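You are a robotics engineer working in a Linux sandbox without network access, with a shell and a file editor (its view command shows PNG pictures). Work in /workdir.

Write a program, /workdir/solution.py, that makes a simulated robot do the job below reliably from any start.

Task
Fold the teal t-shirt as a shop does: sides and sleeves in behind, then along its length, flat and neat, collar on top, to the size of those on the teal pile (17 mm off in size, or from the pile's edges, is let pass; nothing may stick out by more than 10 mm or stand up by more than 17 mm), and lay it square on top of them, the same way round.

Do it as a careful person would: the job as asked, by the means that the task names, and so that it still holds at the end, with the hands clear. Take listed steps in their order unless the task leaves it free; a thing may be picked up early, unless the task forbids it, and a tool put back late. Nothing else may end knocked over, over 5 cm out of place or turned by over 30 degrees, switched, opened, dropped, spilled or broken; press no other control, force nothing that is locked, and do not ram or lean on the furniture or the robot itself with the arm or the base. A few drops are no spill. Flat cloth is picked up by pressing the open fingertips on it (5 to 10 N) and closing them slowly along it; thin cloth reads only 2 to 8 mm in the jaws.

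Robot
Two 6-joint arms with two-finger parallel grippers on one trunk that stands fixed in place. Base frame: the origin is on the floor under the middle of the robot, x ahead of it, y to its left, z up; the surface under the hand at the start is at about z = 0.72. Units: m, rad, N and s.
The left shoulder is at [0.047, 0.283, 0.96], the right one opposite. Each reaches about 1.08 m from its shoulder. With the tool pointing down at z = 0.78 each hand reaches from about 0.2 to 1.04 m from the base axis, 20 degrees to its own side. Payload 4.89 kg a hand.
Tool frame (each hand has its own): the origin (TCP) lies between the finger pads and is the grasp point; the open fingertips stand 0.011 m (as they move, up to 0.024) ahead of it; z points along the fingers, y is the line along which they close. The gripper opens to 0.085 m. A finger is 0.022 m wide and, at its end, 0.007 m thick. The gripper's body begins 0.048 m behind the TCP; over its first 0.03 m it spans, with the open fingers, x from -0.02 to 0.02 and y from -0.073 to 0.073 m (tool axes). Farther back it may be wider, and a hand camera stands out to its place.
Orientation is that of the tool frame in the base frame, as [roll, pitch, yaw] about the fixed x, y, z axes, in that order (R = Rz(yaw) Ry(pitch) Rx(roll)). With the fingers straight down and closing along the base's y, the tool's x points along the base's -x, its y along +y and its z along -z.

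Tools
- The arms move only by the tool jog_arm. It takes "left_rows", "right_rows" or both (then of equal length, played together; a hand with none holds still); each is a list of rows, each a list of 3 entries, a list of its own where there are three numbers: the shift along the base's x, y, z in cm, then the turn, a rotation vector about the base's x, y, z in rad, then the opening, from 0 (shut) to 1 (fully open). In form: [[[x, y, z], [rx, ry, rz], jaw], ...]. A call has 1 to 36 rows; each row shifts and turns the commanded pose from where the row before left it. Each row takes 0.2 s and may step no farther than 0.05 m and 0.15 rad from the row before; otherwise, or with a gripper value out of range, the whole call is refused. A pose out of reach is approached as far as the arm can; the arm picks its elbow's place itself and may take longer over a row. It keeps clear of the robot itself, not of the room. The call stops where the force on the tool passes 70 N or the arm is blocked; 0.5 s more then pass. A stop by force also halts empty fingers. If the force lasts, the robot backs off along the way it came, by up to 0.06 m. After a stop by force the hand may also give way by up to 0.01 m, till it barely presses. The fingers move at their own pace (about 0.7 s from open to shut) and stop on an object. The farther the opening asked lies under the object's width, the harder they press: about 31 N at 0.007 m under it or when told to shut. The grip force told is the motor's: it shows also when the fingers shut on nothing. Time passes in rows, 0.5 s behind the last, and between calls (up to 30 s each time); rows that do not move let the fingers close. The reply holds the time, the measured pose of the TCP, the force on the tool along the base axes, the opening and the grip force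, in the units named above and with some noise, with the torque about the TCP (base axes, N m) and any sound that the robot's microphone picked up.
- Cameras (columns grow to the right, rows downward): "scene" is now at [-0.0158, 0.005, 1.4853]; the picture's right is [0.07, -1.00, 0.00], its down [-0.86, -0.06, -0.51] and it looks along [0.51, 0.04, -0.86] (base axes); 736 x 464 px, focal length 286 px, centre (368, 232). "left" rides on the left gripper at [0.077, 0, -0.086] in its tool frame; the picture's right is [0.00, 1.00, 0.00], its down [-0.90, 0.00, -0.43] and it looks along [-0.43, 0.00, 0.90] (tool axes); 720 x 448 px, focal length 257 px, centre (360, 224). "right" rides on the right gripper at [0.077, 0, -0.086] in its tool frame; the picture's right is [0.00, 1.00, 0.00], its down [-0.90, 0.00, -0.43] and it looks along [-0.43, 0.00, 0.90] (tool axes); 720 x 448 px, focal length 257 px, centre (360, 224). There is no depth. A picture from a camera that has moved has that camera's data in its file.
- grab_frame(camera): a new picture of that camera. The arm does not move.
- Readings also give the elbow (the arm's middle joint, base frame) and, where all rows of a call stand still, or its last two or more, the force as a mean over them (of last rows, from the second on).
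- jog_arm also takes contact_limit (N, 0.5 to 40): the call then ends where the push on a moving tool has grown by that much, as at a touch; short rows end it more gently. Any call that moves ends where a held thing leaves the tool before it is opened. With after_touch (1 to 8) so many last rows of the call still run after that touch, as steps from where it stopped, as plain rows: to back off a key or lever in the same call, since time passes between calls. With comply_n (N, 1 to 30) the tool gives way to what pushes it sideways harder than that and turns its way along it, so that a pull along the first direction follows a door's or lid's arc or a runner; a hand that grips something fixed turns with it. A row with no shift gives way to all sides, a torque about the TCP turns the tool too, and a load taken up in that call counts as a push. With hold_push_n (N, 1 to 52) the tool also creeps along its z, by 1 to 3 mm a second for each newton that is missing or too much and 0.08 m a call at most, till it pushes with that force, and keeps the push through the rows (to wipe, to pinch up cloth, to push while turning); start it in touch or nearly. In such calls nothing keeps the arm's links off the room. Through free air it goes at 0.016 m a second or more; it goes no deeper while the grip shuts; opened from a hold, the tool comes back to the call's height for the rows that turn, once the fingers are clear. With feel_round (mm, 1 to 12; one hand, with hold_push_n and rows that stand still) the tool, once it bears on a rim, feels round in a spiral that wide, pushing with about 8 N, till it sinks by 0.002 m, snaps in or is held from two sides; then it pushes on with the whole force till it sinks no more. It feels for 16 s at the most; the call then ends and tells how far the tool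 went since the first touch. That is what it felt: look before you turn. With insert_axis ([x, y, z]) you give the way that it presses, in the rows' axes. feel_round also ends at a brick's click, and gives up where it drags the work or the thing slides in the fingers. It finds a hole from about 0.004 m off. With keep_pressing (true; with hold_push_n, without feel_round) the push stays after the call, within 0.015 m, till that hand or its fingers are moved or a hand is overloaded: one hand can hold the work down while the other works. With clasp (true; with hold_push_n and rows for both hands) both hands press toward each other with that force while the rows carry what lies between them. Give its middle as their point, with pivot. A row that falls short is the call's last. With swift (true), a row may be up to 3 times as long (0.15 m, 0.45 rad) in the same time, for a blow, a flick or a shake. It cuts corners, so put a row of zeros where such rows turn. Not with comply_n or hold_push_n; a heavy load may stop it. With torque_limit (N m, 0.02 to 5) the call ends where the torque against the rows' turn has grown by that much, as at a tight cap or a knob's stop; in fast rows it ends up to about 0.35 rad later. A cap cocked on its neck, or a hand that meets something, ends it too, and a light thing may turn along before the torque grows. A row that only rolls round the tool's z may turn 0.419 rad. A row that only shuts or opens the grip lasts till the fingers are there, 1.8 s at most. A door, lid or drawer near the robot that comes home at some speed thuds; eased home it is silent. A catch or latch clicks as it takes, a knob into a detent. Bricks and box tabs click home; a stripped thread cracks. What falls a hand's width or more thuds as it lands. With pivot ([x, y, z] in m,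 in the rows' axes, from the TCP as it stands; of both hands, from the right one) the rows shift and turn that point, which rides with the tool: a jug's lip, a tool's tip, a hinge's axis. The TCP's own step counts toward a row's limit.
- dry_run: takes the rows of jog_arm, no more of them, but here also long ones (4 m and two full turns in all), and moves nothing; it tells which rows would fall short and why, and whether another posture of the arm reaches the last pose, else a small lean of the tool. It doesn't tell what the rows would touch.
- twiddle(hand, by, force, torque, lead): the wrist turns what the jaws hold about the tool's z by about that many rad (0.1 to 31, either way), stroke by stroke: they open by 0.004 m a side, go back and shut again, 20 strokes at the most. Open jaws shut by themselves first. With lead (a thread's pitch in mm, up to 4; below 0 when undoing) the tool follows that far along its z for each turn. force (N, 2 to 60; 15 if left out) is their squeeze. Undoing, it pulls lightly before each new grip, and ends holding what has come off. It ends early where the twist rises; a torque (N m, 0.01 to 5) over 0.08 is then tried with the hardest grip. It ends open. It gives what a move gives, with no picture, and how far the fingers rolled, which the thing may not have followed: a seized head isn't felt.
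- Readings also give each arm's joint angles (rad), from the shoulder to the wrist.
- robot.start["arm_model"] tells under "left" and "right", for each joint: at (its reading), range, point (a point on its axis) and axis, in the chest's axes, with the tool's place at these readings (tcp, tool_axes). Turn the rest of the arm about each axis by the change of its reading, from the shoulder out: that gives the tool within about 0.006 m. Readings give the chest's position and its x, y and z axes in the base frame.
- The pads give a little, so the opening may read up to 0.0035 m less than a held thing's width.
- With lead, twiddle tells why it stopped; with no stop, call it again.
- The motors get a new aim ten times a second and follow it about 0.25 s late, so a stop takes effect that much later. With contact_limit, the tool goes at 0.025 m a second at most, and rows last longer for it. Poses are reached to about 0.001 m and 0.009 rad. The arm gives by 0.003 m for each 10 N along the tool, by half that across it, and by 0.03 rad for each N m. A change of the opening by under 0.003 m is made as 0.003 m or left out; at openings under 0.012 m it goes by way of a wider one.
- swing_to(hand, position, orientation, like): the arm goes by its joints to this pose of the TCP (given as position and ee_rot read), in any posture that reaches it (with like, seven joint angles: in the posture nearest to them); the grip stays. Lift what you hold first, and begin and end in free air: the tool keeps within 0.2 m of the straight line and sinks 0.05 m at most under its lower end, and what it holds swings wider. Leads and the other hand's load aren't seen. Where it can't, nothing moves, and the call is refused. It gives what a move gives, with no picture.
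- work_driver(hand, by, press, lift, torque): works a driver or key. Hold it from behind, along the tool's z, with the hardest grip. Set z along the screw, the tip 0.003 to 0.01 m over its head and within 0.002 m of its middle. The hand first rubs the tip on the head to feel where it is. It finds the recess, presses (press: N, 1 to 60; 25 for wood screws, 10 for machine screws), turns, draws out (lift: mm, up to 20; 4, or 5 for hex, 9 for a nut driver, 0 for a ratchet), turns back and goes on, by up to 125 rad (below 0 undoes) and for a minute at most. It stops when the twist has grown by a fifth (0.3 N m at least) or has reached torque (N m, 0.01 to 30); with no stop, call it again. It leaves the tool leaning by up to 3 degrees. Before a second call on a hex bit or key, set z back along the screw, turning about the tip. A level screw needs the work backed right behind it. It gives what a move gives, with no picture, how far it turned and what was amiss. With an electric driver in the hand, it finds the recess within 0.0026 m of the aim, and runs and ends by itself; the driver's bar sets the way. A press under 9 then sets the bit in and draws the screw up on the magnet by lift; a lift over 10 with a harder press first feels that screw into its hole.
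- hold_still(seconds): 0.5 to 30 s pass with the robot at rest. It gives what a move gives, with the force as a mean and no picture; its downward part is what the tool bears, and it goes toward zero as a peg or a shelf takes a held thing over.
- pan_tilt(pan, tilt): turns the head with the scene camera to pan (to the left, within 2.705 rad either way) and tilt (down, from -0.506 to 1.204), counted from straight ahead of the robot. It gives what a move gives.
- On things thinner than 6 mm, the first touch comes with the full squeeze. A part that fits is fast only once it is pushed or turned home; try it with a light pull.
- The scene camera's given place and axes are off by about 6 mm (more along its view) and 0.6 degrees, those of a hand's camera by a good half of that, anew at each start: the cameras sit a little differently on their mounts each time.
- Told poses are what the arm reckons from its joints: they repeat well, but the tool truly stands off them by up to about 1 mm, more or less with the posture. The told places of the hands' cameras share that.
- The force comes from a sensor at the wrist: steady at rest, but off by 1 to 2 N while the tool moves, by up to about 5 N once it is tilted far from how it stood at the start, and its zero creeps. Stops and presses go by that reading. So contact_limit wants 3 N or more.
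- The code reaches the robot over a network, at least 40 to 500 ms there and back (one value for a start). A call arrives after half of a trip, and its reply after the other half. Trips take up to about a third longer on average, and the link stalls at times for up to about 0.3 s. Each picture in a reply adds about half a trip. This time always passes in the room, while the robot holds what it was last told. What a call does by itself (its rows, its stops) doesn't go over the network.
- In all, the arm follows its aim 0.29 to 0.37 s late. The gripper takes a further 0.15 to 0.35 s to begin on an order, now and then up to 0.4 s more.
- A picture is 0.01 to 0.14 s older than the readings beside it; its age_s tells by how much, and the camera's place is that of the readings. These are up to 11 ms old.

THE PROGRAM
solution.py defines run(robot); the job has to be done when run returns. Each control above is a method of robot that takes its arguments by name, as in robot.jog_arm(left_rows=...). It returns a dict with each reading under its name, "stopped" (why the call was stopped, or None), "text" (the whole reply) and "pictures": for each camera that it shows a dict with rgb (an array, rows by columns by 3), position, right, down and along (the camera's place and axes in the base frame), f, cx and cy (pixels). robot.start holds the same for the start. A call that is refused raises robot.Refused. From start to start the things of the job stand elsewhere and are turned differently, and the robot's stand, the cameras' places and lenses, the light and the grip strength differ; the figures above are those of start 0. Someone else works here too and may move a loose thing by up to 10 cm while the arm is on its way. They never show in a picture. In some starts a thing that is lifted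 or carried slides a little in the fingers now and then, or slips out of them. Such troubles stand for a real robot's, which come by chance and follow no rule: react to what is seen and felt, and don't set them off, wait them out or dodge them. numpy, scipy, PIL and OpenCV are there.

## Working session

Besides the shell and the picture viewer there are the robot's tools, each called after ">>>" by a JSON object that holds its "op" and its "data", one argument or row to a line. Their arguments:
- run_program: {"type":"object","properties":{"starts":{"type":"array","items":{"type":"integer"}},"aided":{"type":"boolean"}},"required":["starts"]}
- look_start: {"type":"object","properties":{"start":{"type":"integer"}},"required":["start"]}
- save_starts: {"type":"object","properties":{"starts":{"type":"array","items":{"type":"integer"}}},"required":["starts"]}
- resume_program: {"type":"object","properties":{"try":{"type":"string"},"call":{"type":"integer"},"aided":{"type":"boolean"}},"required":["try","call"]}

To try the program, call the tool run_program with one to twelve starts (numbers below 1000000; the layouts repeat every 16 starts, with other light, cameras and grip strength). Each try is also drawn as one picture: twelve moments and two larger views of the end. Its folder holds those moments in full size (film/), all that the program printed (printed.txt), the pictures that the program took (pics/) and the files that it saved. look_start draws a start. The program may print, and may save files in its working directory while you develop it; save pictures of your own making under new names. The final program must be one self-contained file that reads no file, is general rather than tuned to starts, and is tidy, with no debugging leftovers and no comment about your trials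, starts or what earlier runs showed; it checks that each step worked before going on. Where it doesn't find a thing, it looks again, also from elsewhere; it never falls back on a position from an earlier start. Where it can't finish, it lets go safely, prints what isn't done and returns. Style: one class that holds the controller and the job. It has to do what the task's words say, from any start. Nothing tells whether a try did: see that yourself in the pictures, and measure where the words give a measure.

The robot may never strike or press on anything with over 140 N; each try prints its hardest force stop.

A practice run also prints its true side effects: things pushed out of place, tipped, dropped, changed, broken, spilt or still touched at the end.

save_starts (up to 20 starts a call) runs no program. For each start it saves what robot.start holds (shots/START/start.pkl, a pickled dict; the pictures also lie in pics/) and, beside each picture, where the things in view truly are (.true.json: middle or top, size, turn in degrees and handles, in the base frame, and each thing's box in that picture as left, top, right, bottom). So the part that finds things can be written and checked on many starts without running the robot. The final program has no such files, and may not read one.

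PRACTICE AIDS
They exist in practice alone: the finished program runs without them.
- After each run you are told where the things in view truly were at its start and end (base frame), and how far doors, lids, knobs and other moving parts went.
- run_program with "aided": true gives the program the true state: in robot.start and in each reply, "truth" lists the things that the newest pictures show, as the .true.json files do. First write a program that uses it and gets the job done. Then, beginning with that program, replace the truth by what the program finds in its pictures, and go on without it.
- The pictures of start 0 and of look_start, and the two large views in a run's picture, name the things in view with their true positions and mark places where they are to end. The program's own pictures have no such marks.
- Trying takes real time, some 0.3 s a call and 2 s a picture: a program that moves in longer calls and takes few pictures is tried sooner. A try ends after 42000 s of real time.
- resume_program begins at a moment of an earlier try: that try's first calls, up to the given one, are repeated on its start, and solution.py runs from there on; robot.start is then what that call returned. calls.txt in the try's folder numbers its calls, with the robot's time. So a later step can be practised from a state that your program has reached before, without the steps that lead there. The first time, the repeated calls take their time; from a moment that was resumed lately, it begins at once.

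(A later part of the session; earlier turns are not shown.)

```bash
cd /workdir; sed -n 420,900p dev/main.py
```

```text
        grips = {hand: g._replace(point=g.point + 0.005 * across) for hand, g in grips.items()}
        half = self.pile.width / 2
        creases = {near: self.at(0, side * (half - 0.003 - self.NARROW[0]) + shifts[0]), far: self.at(0, side * (half + 0.005 - self.NARROW[1]) + shifts[1])}
        self.turn_over(grips, creases, across, {near: self.SIDE_LAY, far: self.SIDE_LAY if side > 0 else self.SLEEVE_LAY}, self.SIDE_LEAN)
        self.rest()

    def rest(self):
        """Takes each hand to its own side first, so that the arms don't meet."""
        goal = {hand: self.rest_pose(hand) for hand in HANDS}
        self.move({hand: np.r_[p[0], (p[1:] + goal[hand][1:]) / 2] for hand, p in self.poses.items()}, goal)

    def measure_first_fold(self):
        """Finds the shirt again by its open side; gives how far the folded edge is off, at the hem and at the sleeve."""
        middle = self.at(self.cut[self.NECK_POINT, 0] / 2, -0.03)
        picture = self.look_down("right", middle, self.yaw + np.pi / 2, 0.36)
        points = np.vstack([self.on_plane(picture, pixels, self.table + self.CLOTH) for pixels in self.edge_pixels(picture)])
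        u, v = axes(self.yaw) @ (points - self.origin).T
        known = points[(v < 0.05) & (np.abs(outline_distance(points, self.outline(self.origin, self.yaw, self.cut))) < 0.025)]
        fit = least_squares(lambda x: outline_distance(known, self.outline(x[:2], x[2], self.cut)), np.r_[self.origin, self.yaw], loss="soft_l1", f_scale=0.001)
        print('M half', axes(self.yaw) @ (fit.x[:2] - self.origin), fit.x[2] - self.yaw, np.median(np.abs(fit.fun)), end=' ')
        self.origin, self.yaw = fit.x[:2], fit.x[2]
        u, v = axes(self.yaw) @ (points - self.origin).T
        edge = (v > 0.04) & (u > 0.03) & (u < self.cut[self.SHOULDER, 0] - 0.01)
        line = np.polyfit(u[edge], v[edge], 1)
        off = np.polyval(line, [0.045, 0.33]) - self.pile.width / 2 - 0.003 + self.NARROW
        print(off, np.abs(np.polyval(line, u[edge]) - v[edge]).max())
        self.rest()
        return off

    def measure_strip(self):
        middle = self.at(self.cut[self.NECK_POINT, 0] / 2, 0)
        picture = self.look_down("right", middle, self.yaw + np.pi / 2, 0.34)
        points = self.edge_near(picture, middle, self.table + 0.005)
        strip = self.fit_box(points, self.yaw)
        self.origin, self.yaw = strip.centre - heading(strip.yaw) * strip.length / 2, strip.yaw
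        return strip, (points - self.origin) @ axes(self.yaw).T

    def slide(self, spots, shift):
        """Slides the shirt over the table under the pressed fingertips; spots gives each hand's place and yaw."""
        down = {hand: pose(point, self.table + self.CLOTH, yaw, 0.04) for hand, (point, yaw) in spots.items()}
        self.move({hand: changed(p, rise=0.12) for hand, p in down.items()},
                  {hand: changed(p, rise=0.03) for hand, p in down.items()}, dict(down, rows=3))
        self.move({}, dict({hand: changed(p, shift) for hand, p in down.items()}, rows=np.linalg.norm(shift) / 0.015), hold_push_n=4)
        self.move({hand: changed(self.poses[hand], rise=0.14) for hand in HANDS}, {hand: self.rest_pose(hand) for hand in HANDS})
        self.origin = self.origin + shift
        print('M expected', self.origin, self.yaw)
        self.measure_shirt()
        print('M got', self.origin, self.yaw)
        self.move({hand: self.rest_pose(hand) for hand in HANDS})

    def make_room(self):
        """Slides the shirt away from the robot's mount and from the pile where the hands would not get at its edges."""
        shoulder = self.cut[self.SHOULDER, 0] - 0.04
        ahead = heading(self.yaw)
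        shift = (self.MOUNT_EDGE + 0.072 - min(self.at(0, v)[0] for v in (-0.07, 0.07))) / ahead[0]
        if shift > 0.005:
            self.slide({hand: (self.at(shoulder, 0.11 * SIDE[hand]), self.yaw) for hand in HANDS}, shift * ahead)
        edge = [self.at(u, -self.cut[self.HEM, 1]) for u in (0.03, 0.07)] + [self.at(*self.cut[k] * (1, -1)) for k in (self.CUFF_LOW, self.CUFF_HIGH)]
        edge[2] = (edge[2] + edge[3]) / 2
        grip = self.at(self.CROSS_BITE / 2, -self.CROSS_V) - (0.06, -0.42)
        shift = max(0.055 - cKDTree(self.pile_points).query(edge)[0].min(), np.sqrt(max(0.325 ** 2 - grip[0] ** 2, 0)) - grip[1])
        if shift > 0.008:
            self.slide({"left": (self.at(shoulder - 0.035, 0.19), self.yaw), "right": (self.at(0.06, 0.125), self.yaw + np.pi)}, shift * heading(min(self.yaw, 0) + np.pi / 2))

    @staticmethod
    def register(points, reference, shift):
        """The shift and the turn about the origin that take the reference outline to the points."""
        tree = cKDTree(reference)
        fit = least_squares(lambda x: tree.query((points - x[:2]) @ axes(x[2]).T)[0], np.r_[shift, 0], loss="soft_l1", f_scale=0.002, x_scale=(1, 1, 5), diff_step=None)
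        return fit.x[:2], fit.x[2], np.median(fit.fun)

    CROSS_LEAN = 0.55
    CROSS_BITE = 0.032
    CROSS_V = 0.065
    CROSS_LAY = 0.02
    def fold_length(self):
        strip, points = self.measure_strip()
        print('M strip', strip)
        hem = np.median(points[(points[:, 0] < 0.03) & (np.abs(points[:, 1]) < 0.07), 0])

        def grips():
            return {hand: Grip(self.at(hem + self.CROSS_BITE, SIDE[hand] * self.CROSS_V), -heading(self.yaw), self.yaw - SIDE[hand] * np.pi / 2) for hand in HANDS}

        if not self.pinch(grips(), self.CROSS_BITE + 0.012, 0.004, tilt=0.06):
            raise NotDone("the hem was not caught")
        held, ahead = dict(self.poses), heading(self.yaw)
        back = min(min(p[0] for p in held.values()) - self.MOUNT_EDGE - 0.035, 0.075)
        self.move(*[dict({hand: changed(p, along * ahead, rise) for hand, p in held.items()}, rows=rows)
                    for along, rise, rows in ((0, 0.06, 3), (-back, 0.15, 5), (0.09 - back, 0.145, 3))])
        views = [self.picture(hand) for hand in HANDS]
        seen = np.vstack([self.on_plane(view, pixels, self.table + 0.004) for view in views for pixels in self.edge_pixels(view)])
        seen = (seen - self.origin) @ axes(self.yaw).T
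        seen = seen[(np.abs(seen[:, 1]) < strip.width / 2 + 0.025) & (seen[:, 0] < strip.length + 0.01)]
        end = np.percentile(seen[:, 0], 99.5)
        shift, turn, misfit = self.register(seen[seen[:, 0] > end - 0.17], points, (end - strip.length, 0))
        print('M pulled', shift, turn, misfit)
        self.origin, self.yaw = self.at(*shift), self.yaw + turn
        room = self.far_limit - 0.04 - max(self.at(strip.length, v)[0] for v in (-self.CROSS_V, self.CROSS_V))
        crease = self.at(strip.length - self.pile.length - 0.002, 0)
        self.turn_over(grips(), dict.fromkeys(HANDS, crease), -heading(self.yaw), dict.fromkeys(HANDS, self.CROSS_LAY),
                       min(np.arctan(room / 0.18), self.CROSS_LEAN), 0.5, 0.026)

    @staticmethod
    def lean_limit(hand, point, way):
        """How far the wrist may lean along a way before it comes too near its own shoulder; below 0 it has to lean back."""
        leans = np.arange(-0.6, 1.0, 0.01)
        wrists = point + 0.266 * np.sin(leans)[:, None] * way
        near = np.linalg.norm(wrists - (0.06, 0.42 * SIDE[hand]), axis=1) < 0.28 + 0.025 * np.maximum(leans, 0)
        entering = near[1:] & ~near[:-1]
        return leans[entering.argmax()] if entering.any() else leans[-1]

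    def clear_of_base(self, point):
        return (-min(self.lean_limit("right", point, np.array([-1.0, 0.0])), 0), 0)

    def pat(self, spots, yaw, gap, z, force=10):
        """Presses the cloth down at each spot with the fingertips."""
        first = pose(spots[0], z + 0.1, yaw, gap, self.clear_of_base(spots[0]))
        legs = [{"right": first}]
        for spot in spots:
            down = pose(spot, z + 0.009, yaw, gap, self.clear_of_base(spot))
            self.move(*legs, {"right": changed(down, rise=0.04)}, {"right": down, "rows": 2})
            self.move({"right": down, "rows": 2}, hold_push_n=force)
            legs = [{"right": changed(down, rise=0.04)}, {}]
        self.move({"right": changed(down, rise=0.1)})

    def arm_shape(self, hand, p):
        """Spheres (middles, radii) round an arm's shoulder, wrist and hand in a pose, and how far it is inside its reach."""
        tool_x, tool_y, down = self.tcp(p)[1].T
        shoulder = np.array([0.06, 0.42 * SIDE[hand], 0.96])
        wrist = p[:3] - 0.266 * down
        radius = np.linalg.norm((wrist - shoulder)[:2])
        turn = np.arctan2(*(wrist - shoulder)[1::-1]) + SIDE[hand] * np.arcsin(min(0.134 / radius, 1))
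        inward = np.r_[heading(turn - SIDE[hand] * np.pi / 2), 0]
        link = SIDE[hand] * np.cross(inward, down)
        link /= np.linalg.norm(link)
        joint = wrist - 0.1 * link
        span = joint - shoulder - 0.134 * inward
        slope = np.arcsin(span[2] / np.linalg.norm(span)) + np.arccos(min((span @ span + 0.425 ** 2 - 0.392 ** 2) / (0.85 * np.linalg.norm(span)), 1))
        shoulder = shoulder + 0.038 * np.r_[np.cos(slope) * heading(turn), np.sin(slope)]
        knuckles, camera = wrist + 0.162 * down, wrist + 0.144 * down + 0.079 * tool_x
        parts = ((shoulder + 0.05 * inward, shoulder + 0.127 * inward, 0.09), (joint - 0.12 * inward, joint - 0.026 * inward, 0.064),
                 (joint - 0.042 * link, joint + 0.06 * link, 0.034), (wrist - 0.03 * down, wrist + 0.145 * down, 0.033),
                 (knuckles - 0.026 * tool_y, knuckles + 0.026 * tool_y, 0.058), (camera - 0.013 * tool_y, camera + 0.013 * tool_y, 0.042))
        return (np.vstack([np.linspace(a, b, 7) for a, b, _ in parts]), np.repeat([r for _, _, r in parts], 7),
                min(0.808 - np.linalg.norm(span), radius - 0.28))

    def lack_of_room(self, leg):
        """By how much the arms overstep their reach or come too near each other in a pair of poses."""
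        left, right = (self.arm_shape(hand, leg[hand]) for hand in HANDS)
        apart = (cdist(left[0], right[0]) - left[1][:, None] - right[1]).min()
        return max(0, -left[2], -right[2], self.APART - apart)
    APART = 0.02

    SPIN_FORCE, SPIN_AT, SPIN_YAW = 4, 0.0, np.pi / 2
    def turn_round(self, box):
        """Spins the folded shirt under two fingertips until its collar points at the robot."""
        turn = -np.pi - box.yaw - 0.15
        down = pose(box.centre + self.SPIN_AT * heading(box.yaw), self.table + 0.012, box.yaw + self.SPIN_YAW, 0.08)
        goal = pose((min(down[0], self.far_limit - 0.23), down[1]), down[2], down[3] + turn, 0.08)
        self.move({"right": changed(down, rise=0.1)}, {"right": changed(down, rise=0.04)}, {"right": down, "rows": 3})
        self.move({"right": down, "rows": 2}, {"right": goal}, hold_push_n=self.SPIN_FORCE)
        self.move({"right": changed(goal, rise=0.1)})
        return self.measure_packet(goal[:2], np.pi, self.table + 0.008)[0]

    CARRY_BITE, CARRY_TILT, CARRY_V, CARRY_PRESS = 0.035, 0.18, 0.07, 8
    OVER, LAY, RELEASE, COMB, STRETCH = 0.01, 0.014, 0.045, 0.02, 0.001
    END_LEAN, SWING = 0.0, 0.6
    def over_pile(self, box, along, rise, leans, gap=0.0, skew=0.0):
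        """Both hands holding the fold, so far ahead of where they are to end and so high above the pile.
        Leans gives for each hand how far its wrist leans ahead and to the left."""
        yaw = self.pile.yaw + skew
        ahead, left = axes(yaw)
        middle = self.pile.centre + heading(self.pile.yaw) * (self.CARRY_BITE - self.STRETCH - box.length / 2) + ahead * along
        leg = {hand: pose(middle + (0.015 * max(lean[0], 0) - gap / 2 * np.cos(lean[0])) * ahead + (SIDE[hand] * self.CARRY_V - 0.01 * lean[1]) * left, self.pile_top + rise + gap / 2 * abs(np.sin(lean[0])),
                          yaw - SIDE[hand] * np.pi / 2, gap, lean @ axes(yaw)) for hand, lean in zip(HANDS, leans)}
        way = leg["right"][:2] + 0.26 * leg["right"][5:] - (0.06, -0.42)
        leg["right"][3] = min(leg["right"][3], 2.97 + np.arctan2(way[1], way[0]) - np.arcsin(min(0.134 / np.linalg.norm(way), 0.5)))
        return leg

    def laying_legs(self, box, short, far_leans, near_leans, skew=0.0, spare=0.0):
        """The legs that bring the hanging shirt over the pile's far edge, that lay it down, and that let it go."""
        hang = box.length - self.CARRY_BITE + 0.012
        farthest = hang + self.OVER - short

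        def at(along, rise, gap=0.0, rows=1):
            share = along / farthest if gap == 0 else 0
            return dict(self.over_pile(box, along + spare * (3 * share - 1), rise, near_leans + share * (far_leans - near_leans), gap, skew), rows=rows)

        bring = [at(farthest, hang + 0.025, rows=14), {"rows": 3}]
        lay = []
        for share in np.linspace(0, 1, 11):
            x, z = (np.sin(share * np.pi / 2) + share) / 2, (np.cos(share * np.pi / 2) + 1 - share) / 2
            lay.append(at(farthest + x * (0.015 - farthest), 0.024 + (hang - 0.032) * z, rows=1 + (share > 0.55)))
        lay += [at(0, 0.022, rows=2), at(0, self.LAY)]
        gap = self.RELEASE - self.COMB / 2
        let_go = [at(0, self.LAY, self.RELEASE, 4), {"rows": 2}, at(-self.COMB, self.LAY + 0.012, gap, 3), at(0.005 - self.COMB, 0.042, gap, 2), at(0.005, 0.06, gap, 2)]
        return bring, lay, let_go + [{hand: changed(let_go[-1][hand], (0.08, 0.06 + 0.04 * SIDE[hand]), 0.06) for hand in HANDS} | {"rows": 6}]

    def plan_laying(self, box):
        """Finds the mildest leans of the wrists with which both arms reach over the pile and keep clear of each other."""
        def lack(legs):
            return max(self.lack_of_room(leg) for leg in legs if "left" in leg)

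        near = min((np.array([[left, aside], [right, 0]]) for left, right, aside in product(np.arange(0, 0.9, 0.08), np.arange(0, 0.7, 0.08), (0, 0.1, 0.2))),
                   key=lambda o: (o ** 2 * (1, 3)).sum() + np.ptp(o[:, 0]) ** 2 + 100 * lack(self.laying_legs(box, 0, o, o)[2]))
        far = min(((short, np.array([[lean, aside], [max(lean, -0.9), 0]])) for short, lean, aside in product(0.01 * np.arange(5), (-1.15, -0.9, -0.6, -0.3, 0, 0.2), 0.09 * np.arange(5))),
                  key=lambda o: (o[0] / 0.016) ** 2 + (o[1][0, 0] + 0.55) ** 2 + 8 * o[1][0, 1] + 500 * lack(sum(self.laying_legs(box, *o, near)[:2], [])[::2]))
        print('M plan', far[0], far[1].ravel(), near.ravel(), lack(sum(self.laying_legs(box, *far, near), [])))
        if lack(sum(self.laying_legs(box, *far, near), [])) > 0.008:
            raise NotDone("the two hands don't get to the pile together")
        return *far, near

    def lay_on_pile(self, box):
        out, left = axes(box.yaw - np.pi)
        yaw = wrap(box.yaw - np.pi)
        grips = {hand: Grip(box.centre + out * (box.length / 2 - self.CARRY_BITE) + SIDE[hand] * self.CARRY_V * left, out, yaw - SIDE[hand] * np.pi / 2) for hand in HANDS}
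        hang = box.length - self.CARRY_BITE + 0.012
        lift = [dict({hand: pose(g.point - along * hang * out, z, g.yaw, 0) for hand, g in grips.items()}, rows=rows)
                for along, z, rows in ((0.33, self.table + 0.56 * hang, 5), (0.7, self.table + 0.94 * hang, 4), (0.7, self.pile_top + hang + 0.025, 3))]
        plan = self.plan_laying(box)
        if not self.pinch(grips, self.CARRY_BITE + 0.014, 0.004 + 0.02 * self.CARRY_TILT, self.CARRY_PRESS, self.CARRY_TILT):
            raise NotDone("the folded shirt was not caught")
        bring, lay, let_go = self.laying_legs(box, *plan)
        if self.QUICK:
            self.move(*lift, *bring)
        else:
            self.move(*lift, {"rows": 2})
            self.picture('left'); self.picture('right')
            self.move(*bring)
        self.move(*lay); self.picture('left'); self.picture('right')
        self.move(*let_go)
    QUICK = False

    def measure_packet(self, near, yaw, z):
        picture = self.look_down("right", near, 0.0, 0.3)
        points = self.edge_near(picture, near, z)
        return self.fit_box(points, yaw), points

    def survey(self):
        if not self.spot_things(dict(self.robot.start["pictures"]["scene"], camera="scene")):
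            raise NotDone("no shirt")
        self.move({hand: self.rest_pose(hand) for hand in HANDS})
        self.table = self.feel_height("left", self.at(0.15, 0.225), self.table + 0.025, self.table - 0.03)
        if not self.measure_shirt():
            raise NotDone("no fit")
        self.far_limit = self.outline(self.origin, self.yaw, self.cut)[:, 0].max() + 0.025
        self.measure_pile(self.spot_pile(self.views + [dict(self.robot.start["pictures"]["scene"], camera="scene")]), True)
        self.pile_top = self.feel_height("right", self.pile.centre, self.table + 0.09, self.table + 0.005)
        self.measure_pile(self.pile.centre, True)
        self.move({hand: self.rest_pose(hand) for hand in HANDS})
```

```bash
cd /workdir/dev; for f in e10.py x2.py trace.py mk.py mkr.py r2.py s2.py s3.py tv2.py; do echo "=== $f"; cat $f; done
```

```text
=== e10.py
def experiment(robot, k):
    s = ShirtFolder(robot)
    P = {0: dict(QUICK=1), 3: dict(CARRY_V=0.062), 5: dict(QUICK=1), 7: dict(QUICK=1, CARRY_V=0.074), 11: dict(CARRY_V=0.06, QUICK=1, APART=0.002), 12: dict(QUICK=1, CARRY_V=0.064, APART=0.01), 14: dict(CARRY_BITE=0.045, RELEASE=0.055), 15: dict(QUICK=1)}.get(k, {})
    if k == 3: P['APART'] = 0.006
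    s.__dict__.update(P); print('PAR', P)
    s.survey(); keep(s, 'survey')
    s.make_room()
    s.fold_side('left')
    off = s.measure_first_fold()
    s.fold_side('right', np.clip(off, -0.01, 0.01)); keep(s, 'strip')
    s.fold_length(); box = s.measure_packet(s.at(0.34, 0), s.yaw, s.table + 0.008)[0]; print('M packet', box); keep(s, 'packet')
    box = s.turn_round(box); print('M packet', box); s.measure_pile(s.pile.centre); s.rest(); keep(s, 'spun')
    s.lay_on_pile(box); s.rest(); keep(s, 'laid')
    print('M final', s.measure_packet(s.pile.centre, s.pile.yaw, s.pile_top + 0.012)[0], s.pile); corner_views(s)
    s.rest()
=== x2.py
def stereo(s, c, z):
    for d in ((0, -0.04), (0, 0.0), (0, 0.04), (0.04, 0)):
        p = c + d + (0, 0.045); p[0] = max(p[0], 0.35 + d[0])
        s.move({'right': pose(p, z + 0.14, np.pi / 2, OPEN, (0, 0.25))}, {'rows': 2}); s.picture('right')
def corner_views(s):
    for u, v in ((0.105, 0.095), (0.105, -0.095), (-0.11, -0.09), (-0.11, 0.09)):
        p = s.pile.centre + np.array([u, v]) @ axes(s.pile.yaw); p[0] = max(p[0], 0.25)
        s.look_down('right', p, 0.0, 0.27)
=== trace.py
import time, pickle, traceback
np.set_printoptions(precision=4, suppress=True, linewidth=200)
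class Traced:
    def __init__(s, robot):
        s.r = robot; s.start = robot.start; s.Refused = robot.Refused; s.n = 0; s.t0 = time.time()
    def __getattr__(s, name):
        def call(**kw):
            o = getattr(s.r, name)(**kw); s.n += 1
            who = [f.name for f in traceback.extract_stack()[:-1] if f.name not in ('move', 'picture')][-2:]
            line = f"#{s.n} {name} {'/'.join(who)} t={o.get('t')} real={time.time()-s.t0:.0f} {o.get('stopped') or ''}"
            if name == 'jog_arm':
                for h in HANDS:
                    if h + '_rows' in kw: line += f" | {h[0]} {o[h+'_position']} F{o[h+'_contact_force']} g{o[h+'_finger_gap']} {o[h+'_grip_force']}"
            print(line)
            if name == 'grab_frame':
                for t in o.get('truth') or []:
                    if t['name'] == 'teal t-shirt': print('   TRUE', {k: v for k, v in t.items() if k not in ('name', 'box')})
            return o
        return call
def keep(s, tag):
    st = {k: getattr(s, k) for k in ('table', 'mount_error', 'origin', 'yaw', 'cut', 'pile_top', 'far_limit')}
    st['pile'] = tuple(s.pile); st['gaps'] = {h: s.poses[h][4] for h in HANDS}; st['call'] = s.robot.n
    pickle.dump(st, open(f'state_{tag}.pkl', 'wb')); print('KEEP', tag, s.robot.n, s.origin, s.yaw)
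def run(robot):
    try: experiment(Traced(robot), which(robot))
    except Exception: traceback.print_exc(file=__import__('sys').stdout)
    print(' ' * 3500)
=== mk.py
import sys,pickle,glob
# builds a development solution.py: base + experiment files + a table that tells the practice start
tab={}
for f in glob.glob('/workdir/shots/*/start.pkl'):
    d=pickle.load(open(f,'rb')); tab[int(f.split('/')[-2])]=d['head pan, tilt']
src=''.join(open('/workdir/dev/'+f).read()+'\n' for f in sys.argv[1:])
src+=f"\nTAB={tab}\ndef which(robot):\n    return min(TAB,key=lambda k:np.abs(np.array(TAB[k])-robot.start['head pan, tilt']).sum())\n"
open('/workdir/solution.py','w').write(src)
=== mkr.py
# mkr.py run tag files... : builds a development solution.py that goes on from a kept state
import sys,pickle,numpy as np
st=pickle.load(open(f'/workdir/runs/{sys.argv[1]}/state_{sys.argv[2]}.pkl','rb'))
src=''.join(open('/workdir/dev/'+f).read()+'\n' for f in sys.argv[3:])
src+=f'''
def which(robot): return 0
def restored(robot):
    st = pickle.loads({pickle.dumps(st)!r})
    s = ShirtFolder(robot)
    for h, g in st.pop('gaps').items(): s.adopt_reading(h, g)
    st['pile'] = Box(*st['pile']); s.__dict__.update(st)
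    return s
'''
open('/workdir/solution.py','w').write(src); print('call',st['call'])
=== r2.py
def experiment(robot, k):
    s = restored(robot); s.far_limit = 0.69
    box = s.measure_packet(s.at(0.34, 0), s.yaw, s.table + 0.008)[0]; print('M packet', box)
    box = s.turn_round(box); print('M packet', box); keep(s, 'spun')
    s.rest()
    s.lay_on_pile(box); keep(s, 'laid')
    s.rest()
    print('M final', s.measure_packet(s.pile.centre, s.pile.yaw, s.pile_top)[0], s.pile); stereo(s, s.pile.centre, s.pile_top)
    s.rest()
=== s2.py
# compact summary
import sys,glob,re
for d in sorted(glob.glob(f'/workdir/runs/{sys.argv[1]}*'),key=lambda d:int(re.findall(r'start(\d+)',d)[0])):
    L=open(d+'/printed.txt').read().split('\n'); out=[d.split('start')[-1]]
    tops=[]
    for i,l in enumerate(L):
        c=re.sub(r'np\.float64|array|Box|[()\']','',l); n=[float(x) for x in re.findall(r'-?\d+\.\d*(?:e-?\d+)?',c)]
        if l.startswith('PAR'): out.append(c[4:].replace('CARRY_','').replace(': ','='))
        if l.startswith('M half'): out.append('half %.0f/%.0f'%(n[4]*1e3,n[5]*1e3))
        if l.startswith(('M strip','M packet','M patted')): out.append('%s %.0fx%.0f'%(l.split()[1][:3],n[3]*1e3,n[4]*1e3))
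        if ' grab_frame ' in l and ('measure_packet' in l or 'measure_strip' in l) and 'top_z' in L[i+1]: tops.append('%.0f'%(1000*float(re.findall(r"'top_z': ([\d.]+)",L[i+1])[0])))
        if 'Error' in l or 'NotDone:' in l or 'Refused:' in l: out.append('!! '+[x for x in L[:i] if x.startswith('#')][-1][:50]+c[-90:])
    out.append('top '+' '.join(tops)); out.append('gap '+' '.join('/'.join('%.1f'%(1000*float(g)) for g in re.findall(r' g(0\.\d+)',l)) for l in L if '/pinch' in l and 'jog' in l and not re.search(r' g0\.0[2-8]',l))[15:])
    print(' | '.join(out))
=== s3.py
# spacing of the hem corners and of the cuffs through a run, and the end state in the pile's frame
import sys,glob,re,ast
sys.path.insert(0,'/workdir/dev')
from util import *
from main import axes
for d in sorted(glob.glob(f'/workdir/runs/{sys.argv[1]}*'),key=lambda d:int(re.findall(r'start(\d+)',d)[0])):
    L=open(d+'/printed.txt').read().split('\n'); k=int(d.split('start')[-1]); out=[]; last=None
    for i,l in enumerate(L):
        if ' grab_frame ' in l and 'TRUE' in L[i+1] and any(w in l for w in('measure_packet','measure_strip','lay_on_pile')):
            t=ast.literal_eval(L[i+1].split('TRUE ')[1]); oc=np.array(t['own_corners'])
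            w='%.0f/%.0f'%(1e3*np.linalg.norm(oc[0]-oc[1]),1e3*np.linalg.norm(oc[2]-oc[3]))
            if not(' grab_frame ' in L[i-2]): out.append(w)
    p=truth(k%16)[1]; f=lambda x:((np.array(x)[...,:2]-p['centre'][:2])@axes(np.radians(p['yaw']+90)).T*1e3).round().astype(int).tolist()
    print(k,' '.join(out),'| c',f(t['centre']),'corners',f(t['corners']),'hem',f(t['own_corners'][:2]),t['top_z'])
=== tv2.py
# tv2.py runprefix cols res : the laid shirt from straight above each corner, with the true pile (red) and 10 mm round it (yellow)
import sys,glob,re
from util import *
import main
pre,cols,res=sys.argv[1],int(sys.argv[2]),float(sys.argv[3]); hx,hy=0.14,0.12; ims=[]
for d in sorted(sum([glob.glob(f'/workdir/runs/{p}'+('' if 'start' in p else '*')) for p in pre.split(',')],[]),key=lambda d:(d.split('_')[0],int(re.findall(r'start(\d+)',d)[0]))):
    L=[l for l in open(d+'/printed.txt') if ' grab_frame ' in l]; F=sorted(glob.glob(d+'/pics/*.png'))[-len(L):]
    m=[loadpic(f) for l,f in zip(L,F) if 'corner_views' in l][-4:]
    if not m: continue
    shape=(int(round(2*hx/res)),int(round(2*hy/res)))
    t=truth(int(re.findall(r'start(\d+)',d)[0])%16)[1]; yaw=np.radians(t['yaw']+90)
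    U,V=np.meshgrid(hx-res*np.arange(shape[0]),hy-res*np.arange(shape[1]),indexing='ij'); P=np.stack([U,V],-1)@main.axes(yaw)+t['centre'][:2]
    im=np.zeros(shape+(3,),np.uint8)
    for p,(a,b) in zip(m,((1,1),(1,-1),(-1,-1),(-1,1))):
        uv=proj(p,np.insert(P,2,0.783,axis=-1)).astype(np.float32)-0.5; q=(a*U>=0)&(b*V>=0); im[q]=cv2.remap(p['rgb'],uv[...,0],uv[...,1],cv2.INTER_CUBIC)[q]
    k=main.ShirtFolder.teal_mask(im)>0
    ext=lambda s:'%.0f/%.0f'%(V[k&s].max()*1e3,-V[k&s].min()*1e3)
    print(d.split('/')[-1],'far %.0f near %.0f'%(U[k].max()*1e3,-U[k].min()*1e3),'sides far',ext(U>0.03),'mid',ext(abs(U)<0.02),'near',ext(U<-0.06))
    g=np.median(im[k][:,1]); im=np.clip(im*(150/max(g,60)),0,255).astype(np.uint8)
    for e,c in ((0,(255,0,0)),(0.01,(255,255,0))): cv2.rectangle(im,(round((hy-0.0945-e)/res),round((hx-0.1145-e)/res)),(round((hy+0.0945+e)/res),round((hx+0.1145+e)/res)),c,1)
    cv2.putText(im,d.split('/')[-1].replace('_start',' '),(3,12),0,0.45,(0,0,0),1); ims.append(im)
while len(ims)%cols: ims.append(ims[0]*0)
save('t',np.vstack([np.hstack(ims[i:i+cols]) for i in range(0,len(ims),cols)]))
```

```bash
cd /workdir; ls runs | tail -15; cat dev/util.py; python3 dev/s2.py 029; python3 dev/s3.py 029; cd dev; python3 tv2.py 029 4 0.0008
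```

```text
028_start4
028_start5
028_start6
029_start0
029_start11
029_start12
029_start14
029_start15
029_start2
029_start3
029_start4
029_start5
029_start6
029_start7
029_start9
import numpy as np, cv2, pickle, json
def load(s): return pickle.load(open(f'/workdir/shots/{s}/start.pkl','rb'))
def truth(s): return json.load(open(f'/workdir/shots/{s}/pics/000_scene.true.json'))['things']
def loadpic(path):
    p=json.load(open(path[:-4]+'.json'))
    for k in ('position','right','down','along'): p[k]=np.array(p[k])
    p['rgb']=cv2.imread(path)[:,:,::-1].copy(); return p
def proj(p,P):
    d=np.asarray(P)-p['position']; z=d@p['along']
    return np.stack([p['cx']+p['f']*(d@p['right'])/z,p['cy']+p['f']*(d@p['down'])/z],-1)
def top(p,z=0.72,x=(0.1,0.85),y=(-0.75,0.5),res=0.001):
    X,Y=np.meshgrid(np.arange(x[1],x[0],-res),np.arange(y[1],y[0],-res),indexing='ij')
    uv=proj(p,np.stack([X,Y,np.full_like(X,z)],-1)).astype(np.float32)-0.5
    return cv2.remap(p['rgb'],uv[...,0],uv[...,1],cv2.INTER_CUBIC)
def save(n,im): cv2.imwrite(f'/workdir/pics/{n}.png',im[:,:,::-1] if im.ndim==3 else im)
0 | {QUICK=1} | half -5/-0 | str 452x177 | pac 228x180 | pac 229x179 | top 752 756 759 792 | gap  6.1/3.5 8.3/6.7
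2 | {} | half -6/-2 | str 455x172 | pac 227x175 | pac 232x175 | top 747 756 759 795 | gap  6.3/5.9 7.6/5.9
3 | {V=0.062, APART=0.006} | half -5/-4 | str 455x177 | pac 225x180 | pac 226x179 | top 745 760 760 799 | gap  7.3/3.2 5.9/6.6
4 | {} | half -4/-2 | str 452x174 | pac 225x180 | pac 227x178 | top 744 757 757 795 | gap  3.3/3.7 6.7/6.7
5 | {QUICK=1} | half -5/-1 | str 451x172 | pac 221x176 | pac 226x174 | top 746 754 753 794 | gap  6.0/8.8 6.0/7.3
6 | {} | half -5/-1 | str 454x174 | pac 227x180 | pac 228x179 | top 743 758 759 796 | gap  4.9/3.5 6.6/7.7
7 | {QUICK=1, V=0.074} | half -6/-3 | str 454x176 | pac 226x181 | pac 225x180 | top 743 761 756 794 | gap  7.2/6.5 8.4/7.6
9 | {} | half -5/-2 | str 451x174 | pac 221x177 | pac 225x177 | top 746 757 759 792 | gap  6.7/8.5 6.5/6.5
11 | {V=0.06, QUICK=1, APART=0.002} | half -5/-2 | str 454x175 | pac 223x181 | pac 224x179 | top 744 759 760 793 | gap  3.5/6.5 7.5/7.3
12 | {QUICK=1, V=0.064, APART=0.01} | half -4/-3 | str 451x174 | pac 224x181 | pac 225x179 | top 746 767 765 790 | gap  3.2/4.0 7.6/6.8
14 | {BITE=0.045, RELEASE=0.055} | half -5/-4 | str 455x177 | pac 227x185 | pac 226x184 | top 751 757 755 792 | gap  3.2/4.0 8.3/8.3
15 | {QUICK=1} | half -6/-3 | str 453x175 | pac 226x180 | pac 227x179 | top 749 759 760 794 | gap  5.7/5.7 6.5/7.5
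0 32/108 70/109 71/108 91/79 92/77 | c [-6, -1] corners [[96, 101], [-108, 84], [-109, -81], [97, -100]] hem [[92, 42], [85, -50]] 0.792
2 22/111 33/114 31/114 48/107 63/101 63/101 | c [-7, -2] corners [[95, -102], [109, 79], [-98, 83], [-106, -78]] hem [[91, 31], [81, -31]] 0.795
3 36/110 48/112 47/112 80/102 95/68 96/69 | c [-3, -3] corners [[90, 98], [-97, 84], [-109, -86], [97, -108]] hem [[98, 55], [93, -41]] 0.799
4 31/119 46/118 38/119 78/102 86/87 86/87 | c [-3, -1] corners [[99, -104], [101, 93], [-103, 79], [-100, -82]] hem [[98, 49], [90, -37]] 0.795
5 28/117 60/121 61/120 67/103 68/103 | c [-4, 1] corners [[104, -87], [95, 102], [-100, 85], [-108, -80]] hem [[98, 36], [94, -32]] 0.794
6 29/117 55/116 57/115 84/104 94/90 94/89 | c [-5, -1] corners [[96, -104], [102, 93], [-108, 81], [-109, -83]] hem [[88, 51], [82, -43]] 0.796
7 30/101 88/102 87/103 91/78 90/77 | c [-5, -3] corners [[100, 87], [-96, 87], [-106, -87], [100, -105]] hem [[97, 57], [92, -33]] 0.794
9 31/107 64/111 63/110 54/100 57/96 57/96 | c [-11, -1] corners [[93, -99], [101, 90], [-106, 81], [-108, -79]] hem [[79, 20], [81, -36]] 0.792
11 27/114 65/117 66/118 65/103 65/101 | c [-23, -6] corners [[83, 76], [-112, 85], [-116, -86], [82, -105]] hem [[75, 27], [72, -38]] 0.793
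12 28/118 62/119 75/118 86/96 85/96 | c [-8, -2] corners [[96, 93], [-113, 80], [-102, -85], [96, -106]] hem [[82, 38], [99, -46]] 0.79
14 32/93 53/97 39/97 55/98 62/95 63/97 | c [-16, -1] corners [[93, -93], [79, 97], [-109, 87], [-113, -89]] hem [[79, 32], [84, -31]] 0.792
15 30/104 45/106 37/105 69/94 71/93 | c [-9, 1] corners [[96, 91], [-108, 83], [-105, -83], [102, -91]] hem [[78, 31], [88, -40]] 0.794
029_start0 far 122 near 114 sides far 96/107 mid 90/101 near 84/91
029_start2 far 124 near 114 sides far 90/104 mid 88/95 near 84/87
029_start3 far 122 near 115 sides far 96/110 mid 85/102 near 82/92
029_start4 far 122 near 114 sides far 97/101 mid 91/94 near 85/88
029_start5 far 124 near 113 sides far 99/100 mid 91/95 near 84/90
029_start6 far 124 near 114 sides far 87/108 mid 86/101 near 81/94
029_start7 far 120 near 117 sides far 94/111 mid 88/105 near 82/96
029_start9 far 118 near 114 sides far 94/101 mid 90/96 near 84/90
029_start11 far 103 near 126 sides far 92/108 mid 88/105 near 86/94
029_start12 far 113 near 124 sides far 96/104 mid 94/98 near 84/90
029_start14 far 110 near 118 sides far 94/99 mid 88/96 near 86/91
029_start15 far 115 near 118 sides far 97/99 mid 92/95 near 87/88
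```

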